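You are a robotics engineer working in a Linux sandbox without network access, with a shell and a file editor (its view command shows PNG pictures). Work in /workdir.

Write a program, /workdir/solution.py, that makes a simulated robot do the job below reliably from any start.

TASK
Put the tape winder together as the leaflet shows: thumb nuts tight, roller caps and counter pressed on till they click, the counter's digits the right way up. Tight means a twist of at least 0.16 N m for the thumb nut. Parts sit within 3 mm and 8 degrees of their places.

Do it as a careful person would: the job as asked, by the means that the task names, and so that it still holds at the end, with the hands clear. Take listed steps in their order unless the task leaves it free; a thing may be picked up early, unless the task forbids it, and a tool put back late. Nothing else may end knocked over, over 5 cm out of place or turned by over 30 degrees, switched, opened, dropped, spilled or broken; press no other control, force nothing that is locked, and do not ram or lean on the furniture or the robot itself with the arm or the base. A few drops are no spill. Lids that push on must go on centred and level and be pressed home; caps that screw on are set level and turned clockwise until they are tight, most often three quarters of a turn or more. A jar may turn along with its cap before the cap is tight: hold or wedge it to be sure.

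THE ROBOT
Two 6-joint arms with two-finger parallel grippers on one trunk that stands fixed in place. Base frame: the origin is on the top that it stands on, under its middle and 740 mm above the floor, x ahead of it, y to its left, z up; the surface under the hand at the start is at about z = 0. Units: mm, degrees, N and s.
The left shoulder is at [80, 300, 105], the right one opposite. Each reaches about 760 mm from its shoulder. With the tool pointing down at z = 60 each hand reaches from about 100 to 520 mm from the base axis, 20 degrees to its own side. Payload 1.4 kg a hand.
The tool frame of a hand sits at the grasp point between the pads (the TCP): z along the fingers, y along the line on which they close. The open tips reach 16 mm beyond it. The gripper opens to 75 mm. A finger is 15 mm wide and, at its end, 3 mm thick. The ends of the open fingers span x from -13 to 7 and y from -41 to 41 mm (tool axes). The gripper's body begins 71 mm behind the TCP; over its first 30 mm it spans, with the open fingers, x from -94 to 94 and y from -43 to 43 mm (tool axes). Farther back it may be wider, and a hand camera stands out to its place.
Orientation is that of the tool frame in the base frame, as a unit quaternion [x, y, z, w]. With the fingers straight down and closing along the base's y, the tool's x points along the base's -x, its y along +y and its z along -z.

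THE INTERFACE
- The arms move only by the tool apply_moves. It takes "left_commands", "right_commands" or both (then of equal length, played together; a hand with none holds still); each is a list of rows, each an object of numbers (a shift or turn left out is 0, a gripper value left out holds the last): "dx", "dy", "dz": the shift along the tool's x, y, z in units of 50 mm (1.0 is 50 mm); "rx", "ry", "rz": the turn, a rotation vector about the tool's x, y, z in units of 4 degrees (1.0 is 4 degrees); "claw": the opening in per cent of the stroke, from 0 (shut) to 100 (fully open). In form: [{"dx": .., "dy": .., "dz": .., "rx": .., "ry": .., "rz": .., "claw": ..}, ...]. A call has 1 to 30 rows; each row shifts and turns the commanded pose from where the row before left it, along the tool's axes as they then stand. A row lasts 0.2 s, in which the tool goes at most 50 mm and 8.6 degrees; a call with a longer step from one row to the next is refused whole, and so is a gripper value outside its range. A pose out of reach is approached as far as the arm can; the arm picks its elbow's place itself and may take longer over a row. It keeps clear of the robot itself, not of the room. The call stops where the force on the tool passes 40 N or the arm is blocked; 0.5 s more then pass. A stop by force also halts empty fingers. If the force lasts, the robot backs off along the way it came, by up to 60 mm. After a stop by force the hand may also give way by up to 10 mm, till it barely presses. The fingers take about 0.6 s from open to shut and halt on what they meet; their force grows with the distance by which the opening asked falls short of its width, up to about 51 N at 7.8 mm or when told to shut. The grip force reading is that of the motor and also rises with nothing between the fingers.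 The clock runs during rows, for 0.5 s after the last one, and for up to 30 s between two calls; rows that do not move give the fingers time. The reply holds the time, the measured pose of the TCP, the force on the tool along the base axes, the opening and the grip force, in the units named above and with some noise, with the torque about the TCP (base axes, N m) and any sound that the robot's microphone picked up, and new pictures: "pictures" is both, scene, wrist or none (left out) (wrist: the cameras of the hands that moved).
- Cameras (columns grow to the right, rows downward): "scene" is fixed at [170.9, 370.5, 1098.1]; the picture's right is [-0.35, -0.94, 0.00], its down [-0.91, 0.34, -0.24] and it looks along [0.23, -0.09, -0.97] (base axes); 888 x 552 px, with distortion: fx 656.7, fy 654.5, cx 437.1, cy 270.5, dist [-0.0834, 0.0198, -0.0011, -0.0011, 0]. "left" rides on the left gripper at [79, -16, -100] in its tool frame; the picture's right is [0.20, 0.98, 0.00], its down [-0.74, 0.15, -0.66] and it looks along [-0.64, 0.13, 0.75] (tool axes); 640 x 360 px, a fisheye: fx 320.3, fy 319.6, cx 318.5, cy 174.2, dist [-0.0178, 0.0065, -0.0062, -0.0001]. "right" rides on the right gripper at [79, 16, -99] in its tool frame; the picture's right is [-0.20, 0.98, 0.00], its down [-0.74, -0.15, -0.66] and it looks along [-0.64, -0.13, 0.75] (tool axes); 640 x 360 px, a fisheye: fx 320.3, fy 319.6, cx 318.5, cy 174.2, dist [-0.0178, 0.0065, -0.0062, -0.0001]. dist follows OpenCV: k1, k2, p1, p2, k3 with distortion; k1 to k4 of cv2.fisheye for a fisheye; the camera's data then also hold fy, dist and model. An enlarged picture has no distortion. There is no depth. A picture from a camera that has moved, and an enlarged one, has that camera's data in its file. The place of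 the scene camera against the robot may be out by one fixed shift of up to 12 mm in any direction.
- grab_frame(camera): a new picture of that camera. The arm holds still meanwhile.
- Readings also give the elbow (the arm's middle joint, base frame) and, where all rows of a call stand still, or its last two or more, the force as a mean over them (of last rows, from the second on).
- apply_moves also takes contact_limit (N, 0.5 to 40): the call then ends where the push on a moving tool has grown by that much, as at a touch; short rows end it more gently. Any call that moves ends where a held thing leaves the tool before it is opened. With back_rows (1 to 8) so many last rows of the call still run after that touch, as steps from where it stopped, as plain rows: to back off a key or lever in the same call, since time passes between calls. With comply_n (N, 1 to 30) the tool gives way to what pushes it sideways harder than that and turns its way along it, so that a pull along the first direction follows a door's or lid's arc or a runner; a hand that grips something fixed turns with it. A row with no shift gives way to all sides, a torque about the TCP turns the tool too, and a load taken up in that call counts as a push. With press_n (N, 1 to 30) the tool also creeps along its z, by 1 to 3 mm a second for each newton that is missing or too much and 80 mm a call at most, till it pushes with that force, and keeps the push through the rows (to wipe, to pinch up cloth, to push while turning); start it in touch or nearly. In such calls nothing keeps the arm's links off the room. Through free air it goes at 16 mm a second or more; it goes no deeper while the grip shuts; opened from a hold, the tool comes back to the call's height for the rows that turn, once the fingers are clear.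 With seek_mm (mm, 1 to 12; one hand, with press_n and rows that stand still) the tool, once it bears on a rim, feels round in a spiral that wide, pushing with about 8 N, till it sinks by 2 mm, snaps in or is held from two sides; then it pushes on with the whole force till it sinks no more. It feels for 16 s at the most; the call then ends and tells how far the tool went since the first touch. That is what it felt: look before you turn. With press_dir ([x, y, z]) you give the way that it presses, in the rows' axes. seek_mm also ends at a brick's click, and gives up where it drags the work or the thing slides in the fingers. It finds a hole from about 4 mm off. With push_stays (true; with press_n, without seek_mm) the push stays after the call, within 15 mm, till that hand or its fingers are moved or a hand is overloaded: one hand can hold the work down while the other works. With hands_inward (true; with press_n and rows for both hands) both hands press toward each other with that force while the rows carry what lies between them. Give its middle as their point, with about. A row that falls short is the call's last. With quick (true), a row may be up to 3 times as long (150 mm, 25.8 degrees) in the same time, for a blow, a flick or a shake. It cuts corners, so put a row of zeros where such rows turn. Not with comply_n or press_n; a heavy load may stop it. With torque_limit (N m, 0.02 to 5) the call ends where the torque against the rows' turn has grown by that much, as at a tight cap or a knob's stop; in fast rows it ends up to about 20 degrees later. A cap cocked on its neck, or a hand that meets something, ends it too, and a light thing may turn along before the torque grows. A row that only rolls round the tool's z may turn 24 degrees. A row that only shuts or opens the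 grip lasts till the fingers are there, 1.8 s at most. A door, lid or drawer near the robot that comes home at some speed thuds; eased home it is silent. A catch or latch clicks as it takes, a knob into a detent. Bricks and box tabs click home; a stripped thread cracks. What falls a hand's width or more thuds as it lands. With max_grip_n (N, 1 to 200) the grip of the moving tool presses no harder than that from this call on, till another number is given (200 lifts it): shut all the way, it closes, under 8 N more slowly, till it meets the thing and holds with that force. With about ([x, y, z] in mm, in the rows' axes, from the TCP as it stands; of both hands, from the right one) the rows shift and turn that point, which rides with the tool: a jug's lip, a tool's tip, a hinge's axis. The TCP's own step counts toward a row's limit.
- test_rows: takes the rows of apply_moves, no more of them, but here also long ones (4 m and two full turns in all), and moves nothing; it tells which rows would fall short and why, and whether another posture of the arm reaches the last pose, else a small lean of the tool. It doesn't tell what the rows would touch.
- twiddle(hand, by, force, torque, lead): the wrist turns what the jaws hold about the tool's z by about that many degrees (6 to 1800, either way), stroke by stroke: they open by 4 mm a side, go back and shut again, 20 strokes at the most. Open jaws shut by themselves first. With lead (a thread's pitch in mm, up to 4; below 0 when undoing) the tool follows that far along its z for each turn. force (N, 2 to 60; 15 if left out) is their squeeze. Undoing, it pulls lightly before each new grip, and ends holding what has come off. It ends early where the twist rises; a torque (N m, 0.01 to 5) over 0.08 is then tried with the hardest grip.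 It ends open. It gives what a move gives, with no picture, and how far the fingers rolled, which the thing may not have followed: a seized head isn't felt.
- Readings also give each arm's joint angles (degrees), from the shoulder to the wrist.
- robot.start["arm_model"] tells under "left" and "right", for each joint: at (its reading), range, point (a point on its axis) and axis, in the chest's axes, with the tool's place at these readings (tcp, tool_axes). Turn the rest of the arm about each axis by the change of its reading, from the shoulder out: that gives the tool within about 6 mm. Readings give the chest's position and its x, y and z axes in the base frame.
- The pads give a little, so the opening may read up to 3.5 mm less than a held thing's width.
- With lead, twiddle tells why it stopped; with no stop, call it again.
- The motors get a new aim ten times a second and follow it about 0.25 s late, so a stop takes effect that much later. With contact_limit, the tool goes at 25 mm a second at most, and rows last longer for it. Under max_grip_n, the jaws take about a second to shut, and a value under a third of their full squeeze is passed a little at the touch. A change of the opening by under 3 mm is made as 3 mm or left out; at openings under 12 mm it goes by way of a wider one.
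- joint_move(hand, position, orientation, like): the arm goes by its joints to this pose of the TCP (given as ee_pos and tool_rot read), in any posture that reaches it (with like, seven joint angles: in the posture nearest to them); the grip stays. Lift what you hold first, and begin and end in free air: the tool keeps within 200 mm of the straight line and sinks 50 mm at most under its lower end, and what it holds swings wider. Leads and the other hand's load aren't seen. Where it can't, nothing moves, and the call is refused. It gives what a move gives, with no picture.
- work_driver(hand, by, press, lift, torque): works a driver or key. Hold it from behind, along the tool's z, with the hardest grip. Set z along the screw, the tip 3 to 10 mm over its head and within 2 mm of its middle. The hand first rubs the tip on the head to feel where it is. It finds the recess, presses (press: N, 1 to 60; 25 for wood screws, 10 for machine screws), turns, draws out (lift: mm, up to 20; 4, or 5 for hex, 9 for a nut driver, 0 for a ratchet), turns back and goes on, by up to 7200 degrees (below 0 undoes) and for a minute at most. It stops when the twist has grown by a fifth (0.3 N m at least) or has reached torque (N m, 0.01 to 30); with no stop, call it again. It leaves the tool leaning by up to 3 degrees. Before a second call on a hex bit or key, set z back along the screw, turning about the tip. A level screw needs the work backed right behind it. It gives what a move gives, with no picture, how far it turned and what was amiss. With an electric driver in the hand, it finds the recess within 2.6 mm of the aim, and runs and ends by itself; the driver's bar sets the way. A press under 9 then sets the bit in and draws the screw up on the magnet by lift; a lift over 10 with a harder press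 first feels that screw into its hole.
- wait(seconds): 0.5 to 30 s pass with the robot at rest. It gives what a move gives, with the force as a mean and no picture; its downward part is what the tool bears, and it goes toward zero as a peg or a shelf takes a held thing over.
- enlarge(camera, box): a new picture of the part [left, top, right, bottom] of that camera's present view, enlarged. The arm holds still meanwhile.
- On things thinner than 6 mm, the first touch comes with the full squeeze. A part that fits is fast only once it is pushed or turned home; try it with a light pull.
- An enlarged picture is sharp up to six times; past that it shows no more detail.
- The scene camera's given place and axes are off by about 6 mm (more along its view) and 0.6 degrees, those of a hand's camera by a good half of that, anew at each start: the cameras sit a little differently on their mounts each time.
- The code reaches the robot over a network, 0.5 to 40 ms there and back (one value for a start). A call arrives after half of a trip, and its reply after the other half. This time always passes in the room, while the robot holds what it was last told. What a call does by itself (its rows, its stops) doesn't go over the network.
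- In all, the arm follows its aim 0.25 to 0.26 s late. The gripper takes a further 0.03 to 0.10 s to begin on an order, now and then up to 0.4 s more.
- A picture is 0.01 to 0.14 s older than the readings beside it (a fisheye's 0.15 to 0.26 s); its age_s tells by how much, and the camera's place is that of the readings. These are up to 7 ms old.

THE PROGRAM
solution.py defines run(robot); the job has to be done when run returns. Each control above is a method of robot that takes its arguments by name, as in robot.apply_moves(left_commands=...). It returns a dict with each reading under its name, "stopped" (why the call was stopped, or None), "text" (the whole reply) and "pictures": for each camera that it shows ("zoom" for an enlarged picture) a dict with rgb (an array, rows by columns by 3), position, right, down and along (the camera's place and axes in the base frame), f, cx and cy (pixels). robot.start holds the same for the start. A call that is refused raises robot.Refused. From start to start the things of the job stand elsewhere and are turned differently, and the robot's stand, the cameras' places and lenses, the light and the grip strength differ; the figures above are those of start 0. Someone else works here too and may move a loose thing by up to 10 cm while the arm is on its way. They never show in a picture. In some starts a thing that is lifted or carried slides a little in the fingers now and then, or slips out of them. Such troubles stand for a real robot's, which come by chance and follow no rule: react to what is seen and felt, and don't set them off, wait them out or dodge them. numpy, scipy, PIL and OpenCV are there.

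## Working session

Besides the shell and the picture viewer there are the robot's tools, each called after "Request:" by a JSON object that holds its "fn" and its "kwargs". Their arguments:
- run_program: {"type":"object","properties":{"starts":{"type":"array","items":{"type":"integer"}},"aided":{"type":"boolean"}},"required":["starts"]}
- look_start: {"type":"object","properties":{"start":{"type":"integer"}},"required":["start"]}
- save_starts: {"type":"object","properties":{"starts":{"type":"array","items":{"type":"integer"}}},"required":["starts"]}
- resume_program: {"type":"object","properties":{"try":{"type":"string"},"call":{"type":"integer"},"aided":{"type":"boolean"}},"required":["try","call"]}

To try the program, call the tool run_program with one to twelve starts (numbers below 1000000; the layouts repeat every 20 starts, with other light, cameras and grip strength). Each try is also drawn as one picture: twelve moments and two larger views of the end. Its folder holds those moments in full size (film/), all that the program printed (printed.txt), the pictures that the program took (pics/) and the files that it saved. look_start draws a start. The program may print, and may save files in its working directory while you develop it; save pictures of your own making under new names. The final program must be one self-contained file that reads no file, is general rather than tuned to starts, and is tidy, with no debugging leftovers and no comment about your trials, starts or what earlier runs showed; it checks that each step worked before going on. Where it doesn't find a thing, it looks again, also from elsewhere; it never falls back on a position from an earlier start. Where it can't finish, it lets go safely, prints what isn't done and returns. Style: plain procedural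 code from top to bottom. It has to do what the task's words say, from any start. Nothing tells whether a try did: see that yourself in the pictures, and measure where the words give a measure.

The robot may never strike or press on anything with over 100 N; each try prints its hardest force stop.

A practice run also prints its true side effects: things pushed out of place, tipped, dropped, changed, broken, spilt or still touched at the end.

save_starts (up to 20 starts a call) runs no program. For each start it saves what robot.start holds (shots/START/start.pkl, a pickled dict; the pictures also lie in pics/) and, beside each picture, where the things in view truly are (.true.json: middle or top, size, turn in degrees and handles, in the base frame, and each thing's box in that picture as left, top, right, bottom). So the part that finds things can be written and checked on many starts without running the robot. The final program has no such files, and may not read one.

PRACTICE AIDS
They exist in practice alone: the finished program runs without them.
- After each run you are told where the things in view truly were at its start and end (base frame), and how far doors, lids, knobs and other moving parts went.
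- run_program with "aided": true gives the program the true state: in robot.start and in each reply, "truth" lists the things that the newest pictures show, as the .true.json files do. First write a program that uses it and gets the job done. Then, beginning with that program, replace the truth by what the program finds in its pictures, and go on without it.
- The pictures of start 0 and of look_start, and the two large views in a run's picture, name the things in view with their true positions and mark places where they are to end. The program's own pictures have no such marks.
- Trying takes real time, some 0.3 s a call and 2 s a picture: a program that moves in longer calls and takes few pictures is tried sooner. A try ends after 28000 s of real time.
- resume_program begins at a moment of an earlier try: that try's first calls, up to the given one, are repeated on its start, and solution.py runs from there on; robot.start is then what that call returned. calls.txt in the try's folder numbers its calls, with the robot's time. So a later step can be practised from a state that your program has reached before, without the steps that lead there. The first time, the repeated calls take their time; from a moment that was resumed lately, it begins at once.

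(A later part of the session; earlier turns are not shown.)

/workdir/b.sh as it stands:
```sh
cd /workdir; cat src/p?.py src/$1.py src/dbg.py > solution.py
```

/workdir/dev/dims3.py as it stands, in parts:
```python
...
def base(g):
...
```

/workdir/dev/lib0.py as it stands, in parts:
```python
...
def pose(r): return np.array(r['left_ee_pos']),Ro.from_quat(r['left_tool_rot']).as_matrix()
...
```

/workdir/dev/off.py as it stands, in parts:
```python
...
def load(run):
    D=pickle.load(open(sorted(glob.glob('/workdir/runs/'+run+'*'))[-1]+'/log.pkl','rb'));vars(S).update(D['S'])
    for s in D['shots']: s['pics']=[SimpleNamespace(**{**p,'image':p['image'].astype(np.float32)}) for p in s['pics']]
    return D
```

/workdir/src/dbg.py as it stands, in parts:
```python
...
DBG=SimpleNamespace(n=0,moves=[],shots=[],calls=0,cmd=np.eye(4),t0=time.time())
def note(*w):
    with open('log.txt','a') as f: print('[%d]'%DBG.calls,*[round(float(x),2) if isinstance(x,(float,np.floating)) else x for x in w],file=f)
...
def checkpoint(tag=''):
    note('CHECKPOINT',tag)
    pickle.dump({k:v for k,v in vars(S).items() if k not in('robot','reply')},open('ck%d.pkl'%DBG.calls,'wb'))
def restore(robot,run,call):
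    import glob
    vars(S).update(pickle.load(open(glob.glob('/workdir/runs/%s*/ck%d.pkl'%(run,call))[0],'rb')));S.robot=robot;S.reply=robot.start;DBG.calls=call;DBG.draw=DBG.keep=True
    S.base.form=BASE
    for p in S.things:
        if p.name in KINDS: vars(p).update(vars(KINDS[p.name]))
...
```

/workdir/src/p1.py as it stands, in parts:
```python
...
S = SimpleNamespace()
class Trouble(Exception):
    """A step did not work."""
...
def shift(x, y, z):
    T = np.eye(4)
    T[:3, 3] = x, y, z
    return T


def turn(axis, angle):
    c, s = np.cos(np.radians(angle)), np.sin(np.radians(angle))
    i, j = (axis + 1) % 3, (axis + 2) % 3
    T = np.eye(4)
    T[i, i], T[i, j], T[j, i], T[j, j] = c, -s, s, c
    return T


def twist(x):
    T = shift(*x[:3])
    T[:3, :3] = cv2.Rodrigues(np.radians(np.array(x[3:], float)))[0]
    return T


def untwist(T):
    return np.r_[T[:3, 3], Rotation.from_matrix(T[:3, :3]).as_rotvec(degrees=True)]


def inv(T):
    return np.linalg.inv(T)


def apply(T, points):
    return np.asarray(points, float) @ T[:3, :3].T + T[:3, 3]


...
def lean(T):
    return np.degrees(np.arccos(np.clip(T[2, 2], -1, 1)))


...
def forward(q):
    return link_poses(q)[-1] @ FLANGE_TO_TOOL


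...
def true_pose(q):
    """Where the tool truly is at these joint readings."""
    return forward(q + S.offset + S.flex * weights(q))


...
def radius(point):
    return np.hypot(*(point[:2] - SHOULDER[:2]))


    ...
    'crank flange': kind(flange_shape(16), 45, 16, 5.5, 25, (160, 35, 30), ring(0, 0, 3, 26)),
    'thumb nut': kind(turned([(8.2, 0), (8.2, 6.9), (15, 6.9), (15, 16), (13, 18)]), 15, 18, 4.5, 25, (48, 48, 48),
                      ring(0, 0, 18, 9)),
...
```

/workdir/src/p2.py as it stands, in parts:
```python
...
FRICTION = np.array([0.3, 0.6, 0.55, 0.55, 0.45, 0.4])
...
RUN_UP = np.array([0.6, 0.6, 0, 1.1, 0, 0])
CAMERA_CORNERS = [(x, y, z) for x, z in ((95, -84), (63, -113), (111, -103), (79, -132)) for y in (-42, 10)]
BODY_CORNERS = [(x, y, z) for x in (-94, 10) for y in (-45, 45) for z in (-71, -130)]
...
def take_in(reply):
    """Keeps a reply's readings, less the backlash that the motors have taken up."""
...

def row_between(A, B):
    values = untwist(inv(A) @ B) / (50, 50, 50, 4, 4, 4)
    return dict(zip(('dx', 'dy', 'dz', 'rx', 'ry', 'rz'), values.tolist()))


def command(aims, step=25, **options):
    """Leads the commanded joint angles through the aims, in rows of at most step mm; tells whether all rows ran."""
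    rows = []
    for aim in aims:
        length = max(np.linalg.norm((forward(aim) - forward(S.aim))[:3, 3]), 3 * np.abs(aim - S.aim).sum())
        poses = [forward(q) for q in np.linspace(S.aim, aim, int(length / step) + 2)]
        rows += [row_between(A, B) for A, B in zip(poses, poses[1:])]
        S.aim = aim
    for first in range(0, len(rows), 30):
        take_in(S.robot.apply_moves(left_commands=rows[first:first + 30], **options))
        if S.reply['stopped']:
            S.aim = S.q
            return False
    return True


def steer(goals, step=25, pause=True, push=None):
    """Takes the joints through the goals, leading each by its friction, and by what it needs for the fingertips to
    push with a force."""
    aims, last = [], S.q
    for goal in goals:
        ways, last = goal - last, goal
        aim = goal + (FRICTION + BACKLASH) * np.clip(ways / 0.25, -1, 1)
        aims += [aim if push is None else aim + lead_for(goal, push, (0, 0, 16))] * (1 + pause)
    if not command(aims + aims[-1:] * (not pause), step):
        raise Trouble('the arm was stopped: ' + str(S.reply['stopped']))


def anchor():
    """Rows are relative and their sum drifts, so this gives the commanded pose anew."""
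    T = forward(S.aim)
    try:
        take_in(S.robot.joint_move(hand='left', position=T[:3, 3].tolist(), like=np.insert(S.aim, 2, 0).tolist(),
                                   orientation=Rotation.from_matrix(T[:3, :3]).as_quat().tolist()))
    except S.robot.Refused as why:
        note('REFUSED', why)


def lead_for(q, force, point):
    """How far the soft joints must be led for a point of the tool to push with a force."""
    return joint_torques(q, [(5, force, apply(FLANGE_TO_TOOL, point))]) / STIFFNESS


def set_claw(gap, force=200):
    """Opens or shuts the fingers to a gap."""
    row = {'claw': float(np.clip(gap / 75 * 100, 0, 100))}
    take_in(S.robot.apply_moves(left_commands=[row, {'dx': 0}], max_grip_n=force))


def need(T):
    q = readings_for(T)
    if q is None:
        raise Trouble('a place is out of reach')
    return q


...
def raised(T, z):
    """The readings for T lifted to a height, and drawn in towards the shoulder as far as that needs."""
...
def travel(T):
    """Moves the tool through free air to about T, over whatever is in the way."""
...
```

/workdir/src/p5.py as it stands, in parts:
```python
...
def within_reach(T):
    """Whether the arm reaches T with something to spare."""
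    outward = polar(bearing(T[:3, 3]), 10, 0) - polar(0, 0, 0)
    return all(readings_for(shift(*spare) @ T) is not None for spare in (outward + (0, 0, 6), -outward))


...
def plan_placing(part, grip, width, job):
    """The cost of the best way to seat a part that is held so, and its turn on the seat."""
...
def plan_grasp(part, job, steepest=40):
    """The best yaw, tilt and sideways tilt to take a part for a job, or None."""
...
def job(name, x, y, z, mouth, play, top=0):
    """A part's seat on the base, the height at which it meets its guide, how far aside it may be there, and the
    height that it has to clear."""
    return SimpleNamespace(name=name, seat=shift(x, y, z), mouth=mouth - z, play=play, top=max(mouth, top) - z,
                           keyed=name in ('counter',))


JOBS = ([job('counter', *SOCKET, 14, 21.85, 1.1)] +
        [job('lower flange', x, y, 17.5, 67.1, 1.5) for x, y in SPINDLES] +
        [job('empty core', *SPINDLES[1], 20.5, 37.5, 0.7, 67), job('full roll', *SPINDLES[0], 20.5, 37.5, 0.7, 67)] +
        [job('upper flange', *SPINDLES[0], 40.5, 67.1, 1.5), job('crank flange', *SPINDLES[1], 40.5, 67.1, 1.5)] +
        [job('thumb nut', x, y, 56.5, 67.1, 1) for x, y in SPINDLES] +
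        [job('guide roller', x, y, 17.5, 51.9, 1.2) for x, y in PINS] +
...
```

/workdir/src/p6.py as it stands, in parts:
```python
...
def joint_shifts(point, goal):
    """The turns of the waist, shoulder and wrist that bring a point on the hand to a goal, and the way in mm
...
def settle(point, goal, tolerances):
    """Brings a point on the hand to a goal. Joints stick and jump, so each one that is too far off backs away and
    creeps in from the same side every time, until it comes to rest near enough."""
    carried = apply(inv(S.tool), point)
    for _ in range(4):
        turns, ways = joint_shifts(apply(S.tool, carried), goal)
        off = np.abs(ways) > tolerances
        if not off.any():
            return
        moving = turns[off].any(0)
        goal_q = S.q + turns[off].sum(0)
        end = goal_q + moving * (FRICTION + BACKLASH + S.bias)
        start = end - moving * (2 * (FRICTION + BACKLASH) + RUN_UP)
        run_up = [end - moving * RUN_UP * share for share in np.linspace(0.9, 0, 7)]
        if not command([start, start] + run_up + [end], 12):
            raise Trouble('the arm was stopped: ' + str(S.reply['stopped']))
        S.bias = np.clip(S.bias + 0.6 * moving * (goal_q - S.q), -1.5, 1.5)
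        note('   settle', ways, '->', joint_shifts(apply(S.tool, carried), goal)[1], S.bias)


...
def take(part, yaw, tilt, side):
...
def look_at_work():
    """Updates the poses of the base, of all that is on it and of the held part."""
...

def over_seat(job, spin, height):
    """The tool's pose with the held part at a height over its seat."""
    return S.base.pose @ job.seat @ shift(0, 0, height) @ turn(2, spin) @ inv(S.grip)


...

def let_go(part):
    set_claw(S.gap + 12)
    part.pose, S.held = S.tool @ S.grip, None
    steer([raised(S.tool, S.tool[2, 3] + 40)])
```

```bash
cd /workdir && python3 - <<'E'
p=open('src/p2.py').read()
a=p.index('def row_between'); b=p.index('def steer')
p=p[:a]+'''def row_towards(T):
    """The row that takes the commanded pose to T, in the finest steps that the robot takes."""
    x = np.round(untwist(inv(S.command) @ T) / ROW_GRAIN) * ROW_GRAIN
    S.command = S.command @ twist(x)
    return dict(zip(('dx', 'dy', 'dz', 'rx', 'ry', 'rz'), (x / ROW_UNITS).tolist()))


def command(aims, step=25):
    """Leads the commanded joint angles through the aims, in rows of at most step mm."""
    rows = []
    for aim in aims:
        length = max(np.linalg.norm((forward(aim) - forward(S.aim))[:3, 3]), 3 * np.abs(aim - S.aim).sum())
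        rows += [row_towards(forward(q)) for q in np.linspace(S.aim, aim, int(length / step) + 2)[1:]]
        S.aim = aim
    for first in range(0, len(rows), 30):
        take_in(S.robot.apply_moves(left_commands=rows[first:first + 30]))
        if S.reply['stopped']:
            S.aim, S.command = S.q, forward(S.q)
            raise Trouble('the arm was stopped: ' + str(S.reply['stopped']))


'''+p[b:]
p=p.replace('''    if not command(aims + aims[-1:] * (not pause), step):
        raise Trouble('the arm was stopped: ' + str(S.reply['stopped']))
''','''    command(aims + aims[-1:] * (not pause), step)
''')
p=p.replace('''    """Rows are relative and their sum drifts, so this gives the commanded pose anew."""
    T = forward(S.aim)
''','''    """Gives the commanded pose anew, since rows are relative and stops shift it."""
    T = forward(S.aim)
''')
p=p.replace('''orientation=Rotation.from_matrix(T[:3, :3]).as_quat().tolist()))
''','''orientation=Rotation.from_matrix(T[:3, :3]).as_quat().tolist()))
        S.command = T
''')
p=p.replace("CAMERA_CORNERS = [","ROW_UNITS = np.repeat([50, 4], 3)\nROW_GRAIN = np.repeat([0.1, 0.02], 3)\nCAMERA_CORNERS = [")
open('src/p2.py','w').write(p)
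p=open('src/p3.py').read()
p=p.replace("    S.aim = S.q\n","    S.aim, S.command = S.q, forward(S.q)\n")
open('src/p3.py','w').write(p)
p=open('src/dbg.py').read()
p=p.replace("DBG.draw=DBG.keep=True","DBG.draw=DBG.keep=True;S.command=getattr(S,'command',forward(S.aim))")
open('src/dbg.py','w').write(p)

p=open('src/p6.py').read()
p=p.replace('''        if not command([start, start] + run_up + [end], 12):
            raise Trouble('the arm was stopped: ' + str(S.reply['stopped']))
        S.bias = np.clip(S.bias + 0.6 * moving * (goal_q - S.q), -1.5, 1.5)
''','''        command([start, start] + run_up + [end], 12)
        S.bias = np.clip(S.bias + 0.5 * moving * (goal_q - S.q), -0.5, 0.5)
''')
a=p.index('def over_seat'); b=p.index('def let_go')
p=p[:a]+'''def over_seat(job, spin, height, cant=0):
    """The tool's pose with the held part at a height over its seat, canted towards the hand."""
    return S.base.pose @ job.seat @ shift(0, 0, height) @ turn(2, spin) @ turn(1, -cant) @ inv(S.grip)


def off_seat(job):
    """The held part's pose as seen from its seat."""
    return inv(S.base.pose @ job.seat) @ S.tool @ S.grip


def way_to_mouth(job):
    """A canted ring aims a little short, so that its low side dips past the hub's edge."""
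    aim = apply(S.base.pose @ job.seat, (0, 0, job.mouth)) - 0.2 * job.cant * (S.tool @ S.grip)[:3, 0]
    return joint_shifts((S.tool @ S.grip)[:3, 3], aim)


def line_up(job):
    """Brings the held part to where the shoulder alone will lower it onto its guide."""
    for _ in range(5):
        look_at_work()
        turns, ways = way_to_mouth(job)
        note('line up', ways, 'lean', lean(off_seat(job)))
        if np.hypot(ways[0], ways[2]) < job.play and ways[1] > 1:
            return
        goal = true_pose(S.q + turns[0] + turns[2] + turns[1] * (1 - 7 / ways[1])) @ S.grip
        settle((S.tool @ S.grip)[:3, 3], goal[:3, 3], (0.6 * job.play, 3, 0.6 * job.play))


def bear(*forces):
    """Leads the joints so that the held part pushes with each of these forces in turn."""
    leads = [lead_for(S.q, force, S.grip[:3, 3]) for force in forces]
    command([S.q + lead + FRICTION * np.clip(lead, -1, 1) for lead in leads for _ in range(3)], step=12)


def relax():
    command([S.q] * 2, step=12)


def put_on(part, job):
    spin = plan_placing(part, S.grip, S.gap, job)[1]
    travel(true_pose(raised(over_seat(job, spin, job.top + 14), 0)))
    if job.top > job.mouth:
        look_at_work()
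        steer([need(over_seat(job, spin, job.top + 7))], step=10)
    for _ in range(6):
        steer([need(over_seat(job, spin, job.mouth + 9, job.cant))], step=10)
        line_up(job)
        turns, ways = way_to_mouth(job)
        above, down = S.q, turns[1] / ways[1]
        steer([above + down * (ways[1] + 8)], step=3)
        note('by readings', untwist(off_seat(job)), S.reply['left_contact_force'])
        if job.cant:
            bear(2.5 * (S.tool @ S.grip)[:3, 0] + (0, 0, -4))
            note('borne', untwist(off_seat(job)), S.reply['left_contact_force'])
        if off_seat(job)[2, 3] > job.mouth - 4.5:
            look_at_work()
        note('lowered', untwist(off_seat(job)), 'mouth', job.mouth)
        if off_seat(job)[2, 3] < job.mouth - 1.5:
            return spin
    raise Trouble('the part did not find its guide')


def slide_home(job, spin):
    """Lowers the held part along its guide, and jiggles it where it sticks."""
    for _ in range(9):
        height = off_seat(job)[2, 3]
        heights = np.linspace(height, max(height - 14, 0), 4)[1:]
        steer([need(over_seat(job, spin, z)) for z in heights], step=5, pause=False, push=(0, 0, -3))
        note('down', untwist(off_seat(job)), S.reply['left_contact_force'])
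        if off_seat(job)[2, 3] < 2:
            return
        if off_seat(job)[2, 3] > height - 2:
            bear((3, 0, -2), (-3, 0, -2), (0, 3, -2), (0, -3, -2), (0, 0, -2))
            note('jiggled', untwist(off_seat(job)), S.reply['left_contact_force'])


'''+p[b:]
open('src/p6.py','w').write(p)
p=open('src/p5.py').read()
p=p.replace("keyed=name in ('counter',))","keyed=name in ('counter',), cant=8 * (top > mouth))").replace('37.5, 0.7, 67','37.5, 1.1, 67')
open('src/p5.py','w').write(p)
E
sh b.sh t6
```

```text
(no output)
```

Request:
{"fn": "resume_program", "kwargs": {"try": "020_start4", "call": 134}}

```text
start 4: the program ran to its end; ended at 476 s after 122 calls; force stops 0; side effects: none; picture: runs/024_start4/film.png
truly, at the start (base frame, mm): winder base middle [423.0, 244.0, 34.0], turned -140.0 degrees; lower flange middle [742.0, 410.0, 14.0], turned -135.0 degrees; lower flange middle [658.0, 325.0, 14.0], turned -135.0 degrees; full roll middle [666.0, 503.0, 14.0], turned -135.0 degrees; upper flange middle [339.0, 7.0, 12.0], turned -135.0 degrees; empty core middle [612.0, 449.0, 14.0], turned -135.0 degrees; crank flange middle [255.0, -78.0, 12.0], turned -135.0 degrees; guide roller middle [296.0, 85.0, 16.0], turned -135.0 degrees; guide roller middle [257.0, 47.0, 16.0], turned -135.0 degrees; guide roller middle [219.0, 8.0, 16.0], turned -135.0 degrees; thumb nut middle [134.0, 11.0, 13.0], turned 135.0 degrees; thumb nut middle [178.0, -33.0, 13.0], turned 135.0 degrees; roller cap middle [252.0, 129.0, 11.0], turned 135.0 degrees; roller cap middle [214.0, 91.0, 11.0], turned 135.0 degrees; roller cap middle [175.0, 52.0, 11.0], turned 135.0 degrees; counter middle [560.0, 397.0, 23.0], turned -135.0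 degrees
truly, at the end (base frame, mm): winder base middle [423.0, 244.0, 34.0], turned -140.0 degrees; lower flange middle [370.0, 173.0, 28.0], turned -161.0 degrees; lower flange middle [501.0, 284.0, 28.0], turned -157.0 degrees; full roll middle [500.0, 284.0, 31.0], turned -149.0 degrees; upper flange middle [501.0, 284.0, 49.0], turned -88.0 degrees; empty core middle [370.0, 173.0, 31.0], turned -169.0 degrees; crank flange middle [370.0, 173.0, 49.0], turned -93.0 degrees; guide roller middle [296.0, 85.0, 16.0], turned -135.0 degrees; guide roller middle [257.0, 47.0, 16.0], turned -135.0 degrees; guide roller middle [219.0, 8.0, 16.0], turned -135.0 degrees; thumb nut middle [134.0, 11.0, 13.0], turned 135.0 degrees; thumb nut middle [178.0, -33.0, 13.0], turned 135.0 degrees; roller cap middle [252.0, 129.0, 11.0], turned 135.0 degrees; roller cap middle [214.0, 91.0, 11.0], turned 135.0 degrees; roller cap middle [175.0, 52.0, 11.0], turned 135.0 degrees; counter middle [442.0, 221.0, 33.0], turned -139.0 degrees
```

```bash
cd /workdir && ./L 024 | grep -v 'finger\|tray' | head -90
```

```text
[134] CHECKPOINT empty core
[134] ===== empty core ((15.05807727097542), 28, 0) 14.4
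[140] grasp miss [ 0.73  1.77 -0.31]
[140] grasp miss [ 0.73 -0.72  1.5  -0.13 -0.68  0.06]
[141] gap 32.9 34 9.9
[149] line up [-1.45  9.42 -1.46] lean 7.31
[150]    settle [-1.45  2.42 -1.45] -> [-2.22  2.99 -3.2 ] [-0.22  0.    0.   -0.21  0.    0.  ]
[151]    settle [-2.22  2.99 -3.2 ] -> [0.43 3.03 1.8 ] [-0.16  0.    0.    0.06  0.    0.  ]
[152]    settle [0.43 3.03 1.8 ] -> [ 0.57 -0.67  0.18] [-0.16 -0.08  0.    0.06  0.    0.  ]
[153] line up [0.09 5.83 0.16] lean 7.27
[154] by readings [  0.03  -1.22  11.16   5.55  -2.92 119.91] [0.1, -0.5, 0.6]
[155] borne [ -0.46   0.65   8.26   5.51  -2.87 119.94] [0.0, 0.3, 2.4]
[155] lowered [ -0.46   0.65   8.26   5.51  -2.87 119.94] mouth 17.0
[156] down [  1.38  -0.97   0.36  -0.41   0.06 119.96] [-0.7, 0.0, 7.6]
[158]    seen [  0.44  -0.99   0.21  -0.42   0.16 120.03]
[160] CHECKPOINT full roll
[160] ===== full roll None inf
[163] drag 35 -90 [-84.27 -53.03   0.  ]
[177] ===== full roll ((16.15252273576362), 22, 0) 4.21
[184] grasp miss [ 0.2   0.97 -2.4 ]
[185]    settle [ 0.2   0.97 -2.4 ] -> [ 0.14 -0.96 -0.11] [-0.16 -0.08  0.    0.13  0.    0.  ]
[185] grasp miss [-0.59 -0.14 -0.81 -0.02 -0.52 -0.05]
[186] gap 56.8 58 16.1
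[194] line up [-1.64  4.79 -0.33] lean 6.92
[195]    settle [-1.64 -2.21 -0.31] -> [ 1.31 -1.6  -1.03] [-0.09 -0.08  0.    0.13  0.    0.  ]
[196]    settle [ 1.31 -1.6  -1.03] -> [-0.52 -2.12 -0.37] [-0.12 -0.08  0.    0.1   0.    0.  ]
[197] line up [-0.86  4.79 -0.26] lean 7.11
[198] by readings [  2.7   -0.56  16.7    7.69  -2.36 139.43] [-2.6, -0.5, 3.3]
[199] borne [ -1.19   1.3   11.94   8.15  -2.56 139.58] [-0.7, -0.9, 1.1]
[199] lowered [ -1.19   1.3   11.94   8.15  -2.56 139.58] mouth 17.0
[200] down [  0.9   -0.03   0.    -0.44  -0.02 140.08] [1.5, 0.0, 6.9]
[202]    seen [  0.44  -0.35  -0.03  -0.6   -0.1  140.12]
[204] CHECKPOINT upper flange
[204] ===== upper flange ((-46.40207741925724), 16, 0) 4.76
[210] grasp miss [ 0.48  5.54 -0.88]
[211]    settle [ 0.48  5.54 -0.88] -> [-1.04  0.66 -1.1 ] [-0.12 -0.05  0.    0.1   0.    0.  ]
[211] grasp miss [-0.79  1.04  0.79  0.12 -0.77 -0.15]
[212] gap 23.2 24 21.2
[218] line up [-0.81  5.63 -1.98] lean 0.58
[219]    settle [-0.81 -1.39 -1.97] -> [-0.65 -1.5  -1.24] [-0.12 -0.05  0.    0.04  0.    0.  ]
[220]    settle [-0.65 -1.5  -1.24] -> [-1.05 -1.49  0.32] [-0.12 -0.05  0.    0.13  0.    0.  ]
[221]    settle [-1.05 -1.49  0.32] -> [ 0.16 -1.8   0.33] [-0.11 -0.05  0.    0.13  0.    0.  ]
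[222] line up [-0.16  5.07  0.54] lean 0.06
[223] by readings [  1.5    0.11  18.1   -2.21   0.94 140.06] [-2.1, -0.8, -0.4]
[223] lowered [  1.5    0.11  18.1   -2.21   0.94 140.06] mouth 26.6
[224] down [  0.57  -0.18   0.57  -0.35   0.24 139.9 ] [3.0, -0.9, 3.1]
[227]    seen [  0.23  -0.07   0.27   0.08   0.21 139.94]
[229] CHECKPOINT crank flange
[229] ===== crank flange ((-62.72592591373253), 16, 0) 3.53
[235] grasp miss [-0.29  4.26 -1.82]
[236]    settle [-0.29  4.26 -1.82] -> [-1.18  1.68 -1.08] [-0.11  0.12  0.    0.09  0.    0.  ]
[237]    settle [-1.18  1.68 -1.08] -> [-0.91  1.33 -1.72] [-0.11  0.25  0.    0.09  0.    0.  ]
[238]    settle [-0.91  1.33 -1.72] -> [-0.32 -0.37  0.69] [-0.11  0.25  0.    0.14  0.    0.  ]
[238] grasp miss [ 0.51  0.32 -0.46  0.13  0.07 -0.12]
[239] gap 22.8 24 21.8
[245] line up [-0.73  8.67 -1.69] lean 0.35
[246]    settle [-0.73  1.67 -1.69] -> [-0.26  0.34 -2.83] [-0.11  0.25  0.   -0.06  0.    0.  ]
[247]    settle [-0.26  0.34 -2.83] -> [ 0.05  0.2  -0.21] [-0.11  0.25  0.   -0.03  0.    0.  ]
[248] line up [-0.57  7.14 -0.59] lean 0.19
[249] by readings [  1.89  -0.93  19.25  -2.57   1.97 119.86] [-0.8, -0.1, -0.6]
[249] lowered [  1.89  -0.93  19.25  -2.57   1.97 119.86] mouth 26.6
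[250] down [  1.89  -0.97  17.38   0.15  -0.46 120.01] [-1.0, 0.2, 15.5]
[251] jiggled [  1.1    0.15  15.55   0.04  -0.38 120.15] [0.9, -0.6, 0.7]
[252] down [  1.38  -0.1    0.88  -0.33   0.12 119.69] [1.7, -0.7, 6.2]
[254]    seen [  0.45  -0.29   0.33  -0.29   0.21 119.95]
[256] CHECKPOINT nuts
[256] real s 327.07 sim t 475.8
```

```bash
cd /workdir && sed -i "s/(13, 18)\]), 15, 18, 4.5, 25/(13, 18)]), 15, 18, 6, 20/" src/p1.py && cat > src/t9.py <<'E'
def nearest(name):
    return min([p for p in S.things if p.name==name and p.seat is None],key=lambda p:radius(p.pose[:3,3]))
def tr():
    r=S.robot.grab_frame(camera='left')
    note('truth',[t for t in r.get('truth',[]) if 'nut' in t['name']])
def run(robot):
    restore(robot,'024_start4',256)
    job=JOBS[7];part=nearest(job.name)
    choice=plan_grasp(part,job,34);note('=====',job.name,choice,S.cost)
    take(part,*choice)
    spin=plan_placing(part, S.grip, S.gap, job)[1]
    ok=[s for s in range(spin-90,spin+91,10) if within_reach(over_seat(job,s,8))];note(spin,ok)
    travel(true_pose(raised(over_seat(job, spin, job.top + 14), 0)))
    steer([need(over_seat(job, spin, job.mouth + 9))], step=10)
    line_up(job)
    turns, ways = way_to_mouth(job)
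    above, down = S.q, turns[1] / ways[1]
    steer([above + down * (ways[1] + 8)], step=3)
    note('by readings', untwist(off_seat(job)), S.reply['left_contact_force'])
    look_at_work();note('seen',untwist(off_seat(job)));tr()
    steer([need(over_seat(job,spin,off_seat(job)[2,3]))],step=5,pause=False,push=(0,0,-4))
    look_at_work();note('seen',untwist(off_seat(job)),S.reply['left_contact_force']);tr()
    checkpoint('on thread')
    for k in range(4):
        h=off_seat(job)[2,3]
        steer([need(over_seat(job,spin-10*k-d,h)) for d in (5,10)],step=12,pause=False,push=(0,0,-4))
        note('turned',untwist(off_seat(job)),S.reply['left_contact_force'],S.reply['left_wrist_torque'],S.aim-S.q)
    look_at_work();note('seen',untwist(off_seat(job)),S.reply['left_contact_force']);tr()
E
sh b.sh t9
```

```text
(no output)
```

Request:
{"fn": "resume_program", "kwargs": {"try": "024_start4", "call": 256, "aided": true}}

```text
start 4: the program ran to its end; ended at 521 s after 33 calls; force stops 0; side effects: winder nut is still touched; picture: runs/025_start4/film.png
truly, at the start (base frame, mm): winder base middle [423.0, 244.0, 34.0], turned -140.0 degrees; lower flange middle [742.0, 410.0, 14.0], turned -135.0 degrees; lower flange middle [658.0, 325.0, 14.0], turned -135.0 degrees; full roll middle [666.0, 503.0, 14.0], turned -135.0 degrees; upper flange middle [339.0, 7.0, 12.0], turned -135.0 degrees; empty core middle [612.0, 449.0, 14.0], turned -135.0 degrees; crank flange middle [255.0, -78.0, 12.0], turned -135.0 degrees; guide roller middle [296.0, 85.0, 16.0], turned -135.0 degrees; guide roller middle [257.0, 47.0, 16.0], turned -135.0 degrees; guide roller middle [219.0, 8.0, 16.0], turned -135.0 degrees; thumb nut middle [134.0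, 11.0, 13.0], turned 135.0 degrees; thumb nut middle [178.0, -33.0, 13.0], turned 135.0 degrees; roller cap middle [252.0, 129.0, 11.0], turned 135.0 degrees; roller cap middle [214.0, 91.0, 11.0], turned 135.0 degrees; roller cap middle [175.0, 52.0, 11.0], turned 135.0 degrees; counter middle [560.0, 397.0, 23.0], turned -135.0 degrees
truly, at the end (base frame, mm): winder base middle [423.0, 244.0, 34.0], turned -140.0 degrees; lower flange middle [370.0, 173.0, 28.0], turned -161.0 degrees; lower flange middle [501.0, 284.0, 28.0], turned -157.0 degrees; full roll middle [500.0, 284.0, 31.0], turned -149.0 degrees; upper flange middle [501.0, 284.0, 49.0], turned -88.0 degrees; empty core middle [370.0, 173.0, 31.0], turned -169.0 degrees; crank flange middle [370.0, 173.0, 49.0], turned -93.0 degrees; guide roller middle [296.0, 85.0, 16.0], turned -135.0 degrees; guide roller middle [257.0, 47.0, 16.0], turned -135.0 degrees; guide roller middle [219.0, 8.0, 16.0], turned -135.0 degrees; thumb nut middle [501.0, 284.0, 75.0], turned 177.0 degrees; thumb nut middle [178.0, -33.0, 13.0], turned 135.0 degrees; roller cap middle [252.0, 129.0, 11.0], turned 135.0 degrees; roller cap middle [214.0, 91.0, 11.0], turned 135.0 degrees; roller cap middle [175.0, 52.0, 11.0], turned 135.0 degrees; counter middle [442.0, 221.0, 33.0], turned -139.0 degrees
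```

```bash
cd /workdir && cut -c1-420 runs/025*/log.txt | grep -v '\] held\|\] base \[\|settle'
```

```text
[256] ===== thumb nut (np.float64(-75.55723346704342), 16, 0) 0.27
[260] loose thumb nut [134.85   9.27   5.53] moved [-0.05  0.07  0.53] 0.76 0.3
[262] loose thumb nut [134.93   9.6    6.1 ] moved [0.08 0.33 0.57] 0.79 0.33
[262] grasp miss [ 0.63  2.49 -2.88]
[265] grasp miss [-0.13  1.11 -0.15  0.11 -0.44 -0.03]
[266] gap 29.4 30 15.6
[268] 140 [70, 80, 90, 100, 110, 120, 130, 140, 150, 160, 170, 180, 190, 200]
[272] line up [-0.46  9.28 -1.78] lean 0.43
[276] line up [-0.79  7.17 -0.48] lean 0.33
[277] by readings [  0.92  -0.15   9.87  -1.46   0.34 139.92] [-2.6, 0.0, 3.1]
[279] seen [ -0.12   0.04   9.53  -0.27  -0.04 140.13]
[280] truth [{'name': 'thumb nut', 'centre': [501.0, 284.0, 75.0], 'size': [30.0, 30.0, 18.0], 'yaw': -143.0, 'tilt': 0, 'foot_top_z': [66.0, 84.0]}, {'name': 'thumb nut', 'centre': [178.0, -33.0, 13.0], 'size': [30.0, 30.0, 18.0], 'yaw': 135.0, 'tilt': 0, 'foot_top_z': [4.0, 22.0]}]
[282] seen [ -0.14   0.04   9.4    0.06  -0.14 139.97] [3.4, -0.4, 6.0]
[283] truth [{'name': 'thumb nut', 'centre': [501.0, 284.0, 75.0], 'size': [30.0, 30.0, 18.0], 'yaw': -143.0, 'tilt': 0, 'foot_top_z': [66.0, 84.0]}, {'name': 'thumb nut', 'centre': [178.0, -33.0, 13.0], 'size': [30.0, 30.0, 18.0], 'yaw': 135.0, 'tilt': 0, 'foot_top_z': [4.0, 22.0]}]
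[283] CHECKPOINT on thread
[284] turned [ -0.25   0.1    9.38   0.22   0.13 130.29] [-0.9, 0.3, 1.7] [-0.12, -0.06, 0.06] [-0.12  1.29  0.61  0.8  -0.83 -0.73]
[285] turned [  0.25   0.48   9.35  -0.     0.22 120.08] [-3.2, 0.1, 1.5] [-0.07, -0.09, 0.06] [-0.21  1.32  0.6   0.94 -0.81 -0.6 ]
[286] turned [ -1.    -0.9    9.07   0.11   0.19 110.23] [-1.1, -0.2, 3.9] [0.04, -0.08, 0.05] [ 0.03  1.7   0.03  1.2  -0.78 -0.52]
[287] turned [ -1.04  -0.46   8.92   0.32   0.4  100.27] [-4.2, 1.1, 0.2] [-0.09, 0.0, 0.04] [-0.09  2.09 -0.21  1.47 -0.98 -0.64]
[288] seen [ -0.2    0.05   8.92   0.27   0.39 100.14] [-4.2, 1.1, 0.2]
[289] truth [{'name': 'thumb nut', 'centre': [501.0, 284.0, 75.0], 'size': [30.0, 30.0, 18.0], 'yaw': 177.0, 'tilt': 0, 'foot_top_z': [66.0, 84.0]}, {'name': 'thumb nut', 'centre': [178.0, -33.0, 13.0], 'size': [30.0, 30.0, 18.0], 'yaw': 135.0, 'tilt': 0, 'foot_top_z': [4.0, 22.0]}]
[289] real s 392.23 sim t 520.8
```

```bash
cd /workdir && python3 - <<'E'
p=open('src/p2.py').read()
p=p.replace("def command(aims, step=25):","def command(aims, step=25, **options):").replace("rows[first:first + 30]))","rows[first:first + 30], **options))")
p=p.replace("def steer(goals, step=25, pause=True, push=None):","def steer(goals, step=25, pause=True, push=None, **options):").replace("(not pause), step)","(not pause), step, **options)")
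open('src/p2.py','w').write(p)
E
cat > src/t9.py <<'E'
def tr():
    r=S.robot.grab_frame(camera='left')
    note('truth',[(t['centre'],t['yaw']) for t in r.get('truth',[]) if 'nut' in t['name'] or 'upper' in t['name']])
def run(robot):
    restore(robot,'025_start4',283)
    job=JOBS[7];part=S.held
    nominal=S.grip.copy();hi,lo=195,75
    spin=140
    for k in range(12):
        h=off_seat(job)[2,3]
        try:
            steer([need(over_seat(job,s,h)) for s in np.arange(spin-5,lo-1,-5)],step=25,pause=False,push=(0,0,-3),torque_limit=0.25)
        except Trouble as e:
            note('STOP',e,untwist(off_seat(job)),S.reply['left_contact_force'],S.reply['left_wrist_torque']);tr();break
        note('turned',untwist(off_seat(job)),S.reply['left_contact_force'],S.reply['left_wrist_torque'],S.aim-S.q,S.reply['t'])
        relax();look_at_work();h=off_seat(job)[2,3];note('seen',untwist(off_seat(job)));tr()
        set_claw(40);S.grip=nominal
        steer([need(over_seat(job,s,h)) for s in np.arange(lo+10,hi+1,10)],step=45,pause=False)
        note('back',untwist(off_seat(job)))
        set_claw(0,12);spin=hi
        S.grip=inv(S.tool)@S.base.pose@job.seat@shift(0,0,h)@turn(2,hi)
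        note('closed',S.gap,S.reply['left_finger_force'],untwist(inv(nominal)@S.grip))
        checkpoint()
E
sh b.sh t9
```

```text
(no output)
```

Request:
{"fn": "resume_program", "kwargs": {"try": "025_start4", "call": 283, "aided": true}}

```text
start 4: the program ran to its end; ended at 520 s after 6 calls; force stops 0; side effects: none; picture: runs/026_start4/film.png
truly, at the start (base frame, mm): winder base middle [423.0, 244.0, 34.0], turned -140.0 degrees; lower flange middle [742.0, 410.0, 14.0], turned -135.0 degrees; lower flange middle [658.0, 325.0, 14.0], turned -135.0 degrees; full roll middle [666.0, 503.0, 14.0], turned -135.0 degrees; upper flange middle [339.0, 7.0, 12.0], turned -135.0 degrees; empty core middle [612.0, 449.0, 14.0], turned -135.0 degrees; crank flange middle [255.0, -78.0, 12.0], turned -135.0 degrees; guide roller middle [296.0, 85.0, 16.0], turned -135.0 degrees; guide roller middle [257.0, 47.0, 16.0], turned -135.0 degrees; guide roller middle [219.0, 8.0, 16.0], turned -135.0 degrees; thumb nut middle [134.0, 11.0, 13.0], turned 135.0 degrees; thumb nut middle [178.0, -33.0, 13.0], turned 135.0 degrees; roller cap middle [252.0, 129.0, 11.0], turned 135.0 degrees; roller cap middle [214.0, 91.0, 11.0], turned 135.0 degrees; roller cap middle [175.0, 52.0, 11.0], turned 135.0 degrees; counter middle [560.0, 397.0, 23.0], turned -135.0 degrees
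truly, at the end (base frame, mm): winder base middle [423.0, 244.0, 34.0], turned -140.0 degrees; lower flange middle [370.0, 173.0, 28.0], turned -161.0 degrees; lower flange middle [501.0, 284.0, 28.0], turned -157.0 degrees; full roll middle [500.0, 284.0, 31.0], turned -149.0 degrees; upper flange middle [501.0, 284.0, 49.0], turned -88.0 degrees; empty core middle [370.0, 173.0, 31.0], turned -169.0 degrees; crank flange middle [370.0, 173.0, 49.0], turned -93.0 degrees; guide roller middle [296.0, 85.0, 16.0], turned -135.0 degrees; guide roller middle [257.0, 47.0, 16.0], turned -135.0 degrees; guide roller middle [219.0, 8.0, 16.0], turned -135.0 degrees; thumb nut middle [501.0, 284.0, 75.0], turned 152.0 degrees; thumb nut middle [178.0, -33.0, 13.0], turned 135.0 degrees; roller cap middle [252.0, 129.0, 11.0], turned 135.0 degrees; roller cap middle [214.0, 91.0, 11.0], turned 135.0 degrees; roller cap middle [175.0, 52.0, 11.0], turned 135.0 degrees; counter middle [442.0, 221.0, 33.0], turned -139.0 degrees
step, **options)
    ~~~~~~~^^^^^^^^^^^^^^^^^^^^^^^^^^^^^^^^^^^^^^^^^^^^^^^^^
  File "solution.py", line 378, in command
    take_in(S.robot.apply_moves(left_commands=rows[first:first + 30], **options))
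            ~~~~~~~~~~~~~~~~~~~^^^^^^^^^^^^^^^^^^^^^^^^^^^^^^^^^^^^^^^^^^^^^^^^^
  File "solution.py", line 1303, in f
    o=getattr(s.r,k)(**a)
           ~~~~~~~~~~~~^^
Refused: row 7 steps farther than a row can; nothing moved
```

```bash
cd /workdir && ./L 026 | grep -v CHECK
```

```text
[284] turned [-1.35 -1.13  8.93  0.07  0.47 75.01] [-3.8, 0.3, 1.1] [0.08, -0.16, 0.09] [-0.02  1.72 -0.31  1.11 -0.93 -0.35] 517.8
[286] seen [-0.09  0.03  8.85  0.07  0.65 74.85]
[287] truth [([501.0, 284.0, 49.0], -88.0), ([501.0, 284.0, 75.0], 152.0), ([178.0, -33.0, 13.0], 135.0)]
[289] Traceback (most recent call last):
  File "solution.py", line 1339, in run
    try: _run(Spy(robot))
         ~~~~^^^^^^^^^^^^
  File "solution.py", line 1283, in run
    steer([need(over_seat(job,s,h)) for s in np.arange(lo+10,hi+1,10)],step=45,pause=False)
    ~~~~~^^^^^^^^^^^^^^^^^^^^^^^^^^^^^^^^^^^^^^^^^^^^^^^^^^^^^^^^^^^^^^^^^^^^^^^^^^^^^^^^^^
  File "solution.py", line 392, in steer
    command(aims + aims[-1:] * (not pause), step, **options)
    ~~~~~~~^^^^^^^^^^^^^^^^^^^^^^^^^^^^^^^^^^^^^^^^^^^^^^^^^
  File "solution.py", line 378, in command
    take_in(S.robot.apply_moves(left_commands=rows[first:first + 30], **options))
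            ~~~~~~~~~~~~~~~~~~~^^^^^^^^^^^^^^^^^^^^^^^^^^^^^^^^^^^^^^^^^^^^^^^^^
  File "solution.py", line 1303, in f
    o=getattr(s.r,k)(**a)
           ~~~~~~~~~~~~^^
Refused: row 7 steps farther than a row can; nothing moved

[289] real s 80.97 sim t 520.3
```

```bash
cd /workdir && sed -i 's/step=45/step=25/' src/t9.py && sh b.sh t9
```

```text
(no output)
```

Request:
{"fn": "resume_program", "kwargs": {"try": "025_start4", "call": 283, "aided": true}}

```text
start 4: the program ran to its end; ended at 705 s after 95 calls; force stops 0; side effects: winder nut is still touched; picture: runs/027_start4/film.png
truly, at the start (base frame, mm): winder base middle [423.0, 244.0, 34.0], turned -140.0 degrees; lower flange middle [742.0, 410.0, 14.0], turned -135.0 degrees; lower flange middle [658.0, 325.0, 14.0], turned -135.0 degrees; full roll middle [666.0, 503.0, 14.0], turned -135.0 degrees; upper flange middle [339.0, 7.0, 12.0], turned -135.0 degrees; empty core middle [612.0, 449.0, 14.0], turned -135.0 degrees; crank flange middle [255.0, -78.0, 12.0], turned -135.0 degrees; guide roller middle [296.0, 85.0, 16.0], turned -135.0 degrees; guide roller middle [257.0, 47.0, 16.0], turned -135.0 degrees; guide roller middle [219.0, 8.0, 16.0], turned -135.0 degrees; thumb nut middle [134.0, 11.0, 13.0], turned 135.0 degrees; thumb nut middle [178.0, -33.0, 13.0], turned 135.0 degrees; roller cap middle [252.0, 129.0, 11.0], turned 135.0 degrees; roller cap middle [214.0, 91.0, 11.0], turned 135.0 degrees; roller cap middle [175.0, 52.0, 11.0], turned 135.0 degrees; counter middle [560.0, 397.0, 23.0], turned -135.0 degrees
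truly, at the end (base frame, mm): winder base middle [423.0, 244.0, 34.0], turned -140.0 degrees; lower flange middle [370.0, 173.0, 28.0], turned -161.0 degrees; lower flange middle [501.0, 284.0, 28.0], turned -157.0 degrees; full roll middle [500.0, 284.0, 31.0], turned -149.0 degrees; upper flange middle [501.0, 284.0, 49.0], turned -88.0 degrees; empty core middle [370.0, 173.0, 31.0], turned -169.0 degrees; crank flange middle [370.0, 173.0, 49.0], turned -93.0 degrees; guide roller middle [296.0, 85.0, 16.0], turned -135.0 degrees; guide roller middle [257.0, 47.0, 16.0], turned -135.0 degrees; guide roller middle [219.0, 8.0, 16.0], turned -135.0 degrees; thumb nut middle [501.0, 284.0, 70.0], turned -79.0 degrees; thumb nut middle [178.0, -33.0, 13.0], turned 135.0 degrees; roller cap middle [252.0, 129.0, 11.0], turned 135.0 degrees; roller cap middle [214.0, 91.0, 11.0], turned 135.0 degrees; roller cap middle [175.0, 52.0, 11.0], turned 135.0 degrees; counter middle [442.0, 221.0, 33.0], turned -139.0 degrees
```

```bash
cd /workdir && ./L 027 | grep -v CHECK
```

```text
[284] turned [-1.47 -0.62  8.85  0.07  0.47 75.  ] [-5.7, 1.1, 0.6] [0.02, -0.16, 0.09] [-0.05  1.61 -0.15  1.06 -0.94 -0.38] 517.8
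[286] seen [-0.11  0.03  8.86  0.06  0.64 74.86]
[287] truth [([501.0, 284.0, 49.0], -88.0), ([501.0, 284.0, 75.0], 152.0), ([178.0, -33.0, 13.0], 135.0)]
[289] back [  -0.62   -1.1     9.84   -0.41    0.24 -165.1 ]
[290] closed 29.2 16.1 [-1.2   1.22 -0.48  0.24  0.21 -0.39]
[291] turned [-0.02  2.36  8.14  0.28  0.19 75.18] [-5.1, -0.2, 1.3] [0.03, -0.14, 0.06] [-0.34  1.57 -0.14  1.34 -0.69 -0.89] 533.5
[294] seen [-0.04  0.03  8.64  0.06 -0.09 75.29]
[295] truth [([501.0, 284.0, 49.0], -88.0), ([501.0, 284.0, 74.0], 33.0), ([178.0, -33.0, 13.0], 135.0)]
[297] back [  -0.69   -0.52    9.57   -0.16    0.36 -165.  ]
[298] closed 29.0 15.6 [-1.29  1.21 -1.48  0.21  0.1  -0.41]
[299] turned [-0.61  1.79  7.76  0.02  0.2  74.93] [-3.8, 0.6, 1.4] [0.05, -0.21, 0.05] [-0.25  1.22  0.42  0.82 -0.7  -0.55] 549.1
[302] seen [ 0.01  0.2   8.1   0.09 -0.17 75.02]
[303] truth [([501.0, 284.0, 49.0], -88.0), ([501.0, 284.0, 74.0], -86.0), ([178.0, -33.0, 13.0], 135.0)]
[305] back [  -0.8    -1.02    9.94   -0.26   -0.02 -165.06]
[306] closed 29.2 11.4 [-1.4   1.18 -1.83  0.18  0.23 -0.33]
[307] turned [-0.98  0.98  7.03  0.05  0.36 74.75] [-4.1, -0.7, 1.2] [0.11, -0.14, 0.02] [-0.21  1.36  0.15  0.97 -0.81 -0.29] 564.8
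[310] seen [-0.04  0.14  7.74  0.1  -0.18 74.66]
[311] truth [([501.0, 284.0, 49.0], -88.0), ([501.0, 284.0, 73.0], 157.0), ([178.0, -33.0, 13.0], 135.0)]
[313] back [   0.08   -0.53    8.7     0.12    0.1  -165.  ]
[314] closed 29.0 15.9 [ 0.09  1.27 -0.82  0.25 -0.04 -0.28]
[315] turned [-0.4   1.99  6.81  0.24  0.18 75.38] [-1.1, 0.4, 2.7] [-0.14, 0.08, 0.01] [-0.28  1.53 -0.13  1.34 -0.71 -1.03] 580.8
[318] seen [ 0.06  0.24  7.23  0.09 -0.19 75.32]
[319] truth [([501.0, 284.0, 49.0], -88.0), ([501.0, 284.0, 73.0], 39.0), ([178.0, -33.0, 13.0], 135.0)]
[321] back [  -1.48   -0.31    8.     -0.34    0.21 -164.77]
[322] closed 28.8 12.1 [-0.99  1.01 -1.14  0.11  0.   -0.41]
[323] turned [-0.26  1.13  6.63  0.26  0.25 75.26] [-4.6, 0.4, 0.8] [-0.02, 0.0, 0.05] [-0.23  1.74 -0.39  1.4  -0.75 -0.85] 596.5
[326] seen [-0.02  0.1   6.99  0.17 -0.1  75.24]
[327] truth [([501.0, 284.0, 49.0], -88.0), ([501.0, 284.0, 73.0], -80.0), ([178.0, -33.0, 13.0], 135.0)]
[329] back [  -0.83   -0.58    7.42   -0.27    0.09 -164.92]
[330] closed 28.8 12.0 [-0.95  0.89  0.07  0.06  0.12 -0.39]
[331] turned [-1.47  0.22  6.13  0.03  0.22 75.42] [-5.0, -0.7, 1.0] [0.01, -0.11, 0.05] [-0.04  1.38  0.15  1.01 -0.75 -0.82] 612.6
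[334] seen [ 0.04  0.33  6.28  0.06 -0.11 75.07]
[335] truth [([501.0, 284.0, 49.0], -88.0), ([501.0, 284.0, 72.0], 160.0), ([178.0, -33.0, 13.0], 135.0)]
[337] back [  -0.64   -0.6     6.57   -0.04   -0.07 -164.91]
[338] closed 28.8 12.4 [-1.3   1.22 -0.26  0.28 -0.04 -0.29]
[339] turned [-0.32  1.77  5.5   0.14  0.05 74.96] [-4.3, 0.5, 0.9] [0.02, 0.01, 0.05] [-0.2   1.39  0.16  0.99 -0.55 -0.55] 628.9
[342] seen [ 0.02  0.34  5.91  0.16 -0.09 74.87]
[343] truth [([501.0, 284.0, 49.0], -88.0), ([501.0, 284.0, 72.0], 41.0), ([178.0, -33.0, 13.0], 135.0)]
[345] back [  -0.52   -0.49    6.35    0.1     0.15 -164.68]
[346] closed 28.8 11.7 [-0.8   1.28 -0.28  0.44 -0.15 -0.52]
[347] turned [-1.08  1.06  5.62  0.19  0.09 75.1 ] [1.9, 0.3, 2.8] [0.03, -0.1, 0.06] [-0.07  1.44  0.18  0.96 -0.58 -0.57] 645.2
[350] seen [-0.03  0.07  5.71 -0.   -0.14 74.99]
[351] truth [([501.0, 284.0, 49.0], -88.0), ([501.0, 284.0, 71.0], -79.0), ([178.0, -33.0, 13.0], 135.0)]
[353] back [   0.3    -1.31    5.72   -0.02   -0.31 -164.95]
[354] closed 28.8 11.9 [ 0.5   2.09 -0.56  0.32  0.31 -0.29]
[355] turned [-1.62  2.75  4.84  0.26  0.13 75.08] [-3.3, -0.6, 1.4] [0.01, 0.0, 0.03] [-0.25  1.12  0.57  1.01 -0.6  -0.67] 662.0
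[358] seen [-0.02  0.14  5.24  0.02 -0.08 74.98]
[359] truth [([501.0, 284.0, 49.0], -88.0), ([501.0, 284.0, 71.0], 161.0), ([178.0, -33.0, 13.0], 135.0)]
[361] back [  -1.29   -1.04    6.39   -0.43    0.18 -164.77]
[362] closed 28.8 11.4 [-1.15  2.1  -0.54  0.31  0.17 -0.49]
[363] turned [-0.51  3.49  4.46  0.33 -0.28 74.67] [-7.9, -1.0, -0.7] [0.03, -0.22, 0.07] [-0.22  1.16  0.52  0.93 -0.17 -0.29] 678.6
[366] seen [-0.01  0.16  4.86  0.13 -0.15 74.74]
[367] truth [([501.0, 284.0, 49.0], -88.0), ([501.0, 284.0, 71.0], 41.0), ([178.0, -33.0, 13.0], 135.0)]
[369] back [  -0.66   -0.93    5.09   -0.31    0.07 -164.57]
[370] closed 28.8 11.4 [-1.05  0.75  0.03  0.12  0.1  -0.4 ]
[371] turned [-0.41  0.65  3.84  0.24  0.23 75.07] [-2.0, 0.5, 1.0] [-0.02, 0.09, 0.0] [-0.16  1.75 -0.5   1.44 -0.71 -0.59] 694.4
[374] seen [ 0.06  0.3   4.21  0.16 -0.08 74.99]
[375] truth [([501.0, 284.0, 49.0], -88.0), ([501.0, 284.0, 70.0], -79.0), ([178.0, -33.0, 13.0], 135.0)]
[377] back [  -0.09   -0.79    5.28   -0.2    -0.08 -164.87]
[378] closed 28.8 12.3 [-0.87  1.78 -1.09  0.45  0.26 -0.32]
[378] real s 552.17 sim t 705.0
```

```bash
cd /workdir && ls runs/027*/ck* | tail -2 && cat > src/t9.py <<'E'
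def tr():
    r=S.robot.grab_frame(camera='left')
    note('truth',[(t['centre'],t['yaw']) for t in r.get('truth',[]) if 'nut' in t['name'] or 'upper' in t['name']])
def run(robot):
    restore(robot,'027_start4',378)
    job=JOBS[7];part=S.held
    nominal=pickle.load(open('/workdir/runs/025_start4/ck283.pkl','rb'))['grip'];hi,lo=195,75
    spin=195
    for k in range(13):
        h=off_seat(job)[2,3]
        try:
            steer([need(over_seat(job,s,h)) for s in np.arange(spin-5,lo-1,-5)],step=25,pause=False,push=(0,0,-3),torque_limit=0.25)
        except Trouble as e:
            note('STOP',e,untwist(off_seat(job)),S.reply['left_contact_force'],S.reply['left_wrist_torque']);look_at_work();note('seen',untwist(off_seat(job)));tr();checkpoint();break
        note('turned',untwist(off_seat(job)),S.reply['left_contact_force'],S.reply['left_wrist_torque'],S.aim-S.q,S.reply['t'])
        relax();h-=.42
        if k%3==2 or h<1: look_at_work();h=off_seat(job)[2,3];note('seen',untwist(off_seat(job)));tr()
        set_claw(40);S.grip=nominal
        steer([need(over_seat(job,s,h)) for s in np.arange(lo+10,hi+1,10)],step=25,pause=False)
        set_claw(0,12);spin=hi
        S.grip=inv(S.tool)@S.base.pose@job.seat@shift(0,0,h)@turn(2,hi)
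        checkpoint()
E
sh b.sh t9
```

```text
runs/027_start4/ck370.pkl
runs/027_start4/ck378.pkl
```

Request:
{"fn": "resume_program", "kwargs": {"try": "027_start4", "call": 378, "aided": true}}

```text
start 4: the program ran to its end; ended at 806 s after 40 calls; force stops 0; side effects: winder nut is still touched; picture: runs/028_start4/film.png
truly, at the start (base frame, mm): winder base middle [423.0, 244.0, 34.0], turned -140.0 degrees; lower flange middle [742.0, 410.0, 14.0], turned -135.0 degrees; lower flange middle [658.0, 325.0, 14.0], turned -135.0 degrees; full roll middle [666.0, 503.0, 14.0], turned -135.0 degrees; upper flange middle [339.0, 7.0, 12.0], turned -135.0 degrees; empty core middle [612.0, 449.0, 14.0], turned -135.0 degrees; crank flange middle [255.0, -78.0, 12.0], turned -135.0 degrees; guide roller middle [296.0, 85.0, 16.0], turned -135.0 degrees; guide roller middle [257.0, 47.0, 16.0], turned -135.0 degrees; guide roller middle [219.0, 8.0, 16.0], turned -135.0 degrees; thumb nut middle [134.0, 11.0, 13.0], turned 135.0 degrees; thumb nut middle [178.0, -33.0, 13.0], turned 135.0 degrees; roller cap middle [252.0, 129.0, 11.0], turned 135.0 degrees; roller cap middle [214.0, 91.0, 11.0], turned 135.0 degrees; roller cap middle [175.0, 52.0, 11.0], turned 135.0 degrees; counter middle [560.0, 397.0, 23.0], turned -135.0 degrees
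truly, at the end (base frame, mm): winder base middle [423.0, 244.0, 34.0], turned -140.0 degrees; lower flange middle [370.0, 173.0, 28.0], turned -161.0 degrees; lower flange middle [501.0, 284.0, 28.0], turned -157.0 degrees; full roll middle [500.0, 284.0, 31.0], turned -149.0 degrees; upper flange middle [501.0, 284.0, 49.0], turned -88.0 degrees; empty core middle [370.0, 173.0, 31.0], turned -169.0 degrees; crank flange middle [370.0, 173.0, 49.0], turned -93.0 degrees; guide roller middle [296.0, 85.0, 16.0], turned -135.0 degrees; guide roller middle [257.0, 47.0, 16.0], turned -135.0 degrees; guide roller middle [219.0, 8.0, 16.0], turned -135.0 degrees; thumb nut middle [501.0, 284.0, 67.0], turned -136.0 degrees; thumb nut middle [178.0, -33.0, 13.0], turned 135.0 degrees; roller cap middle [252.0, 129.0, 11.0], turned 135.0 degrees; roller cap middle [214.0, 91.0, 11.0], turned 135.0 degrees; roller cap middle [175.0, 52.0, 11.0], turned 135.0 degrees; counter middle [442.0, 221.0, 33.0], turned -139.0 degrees
```

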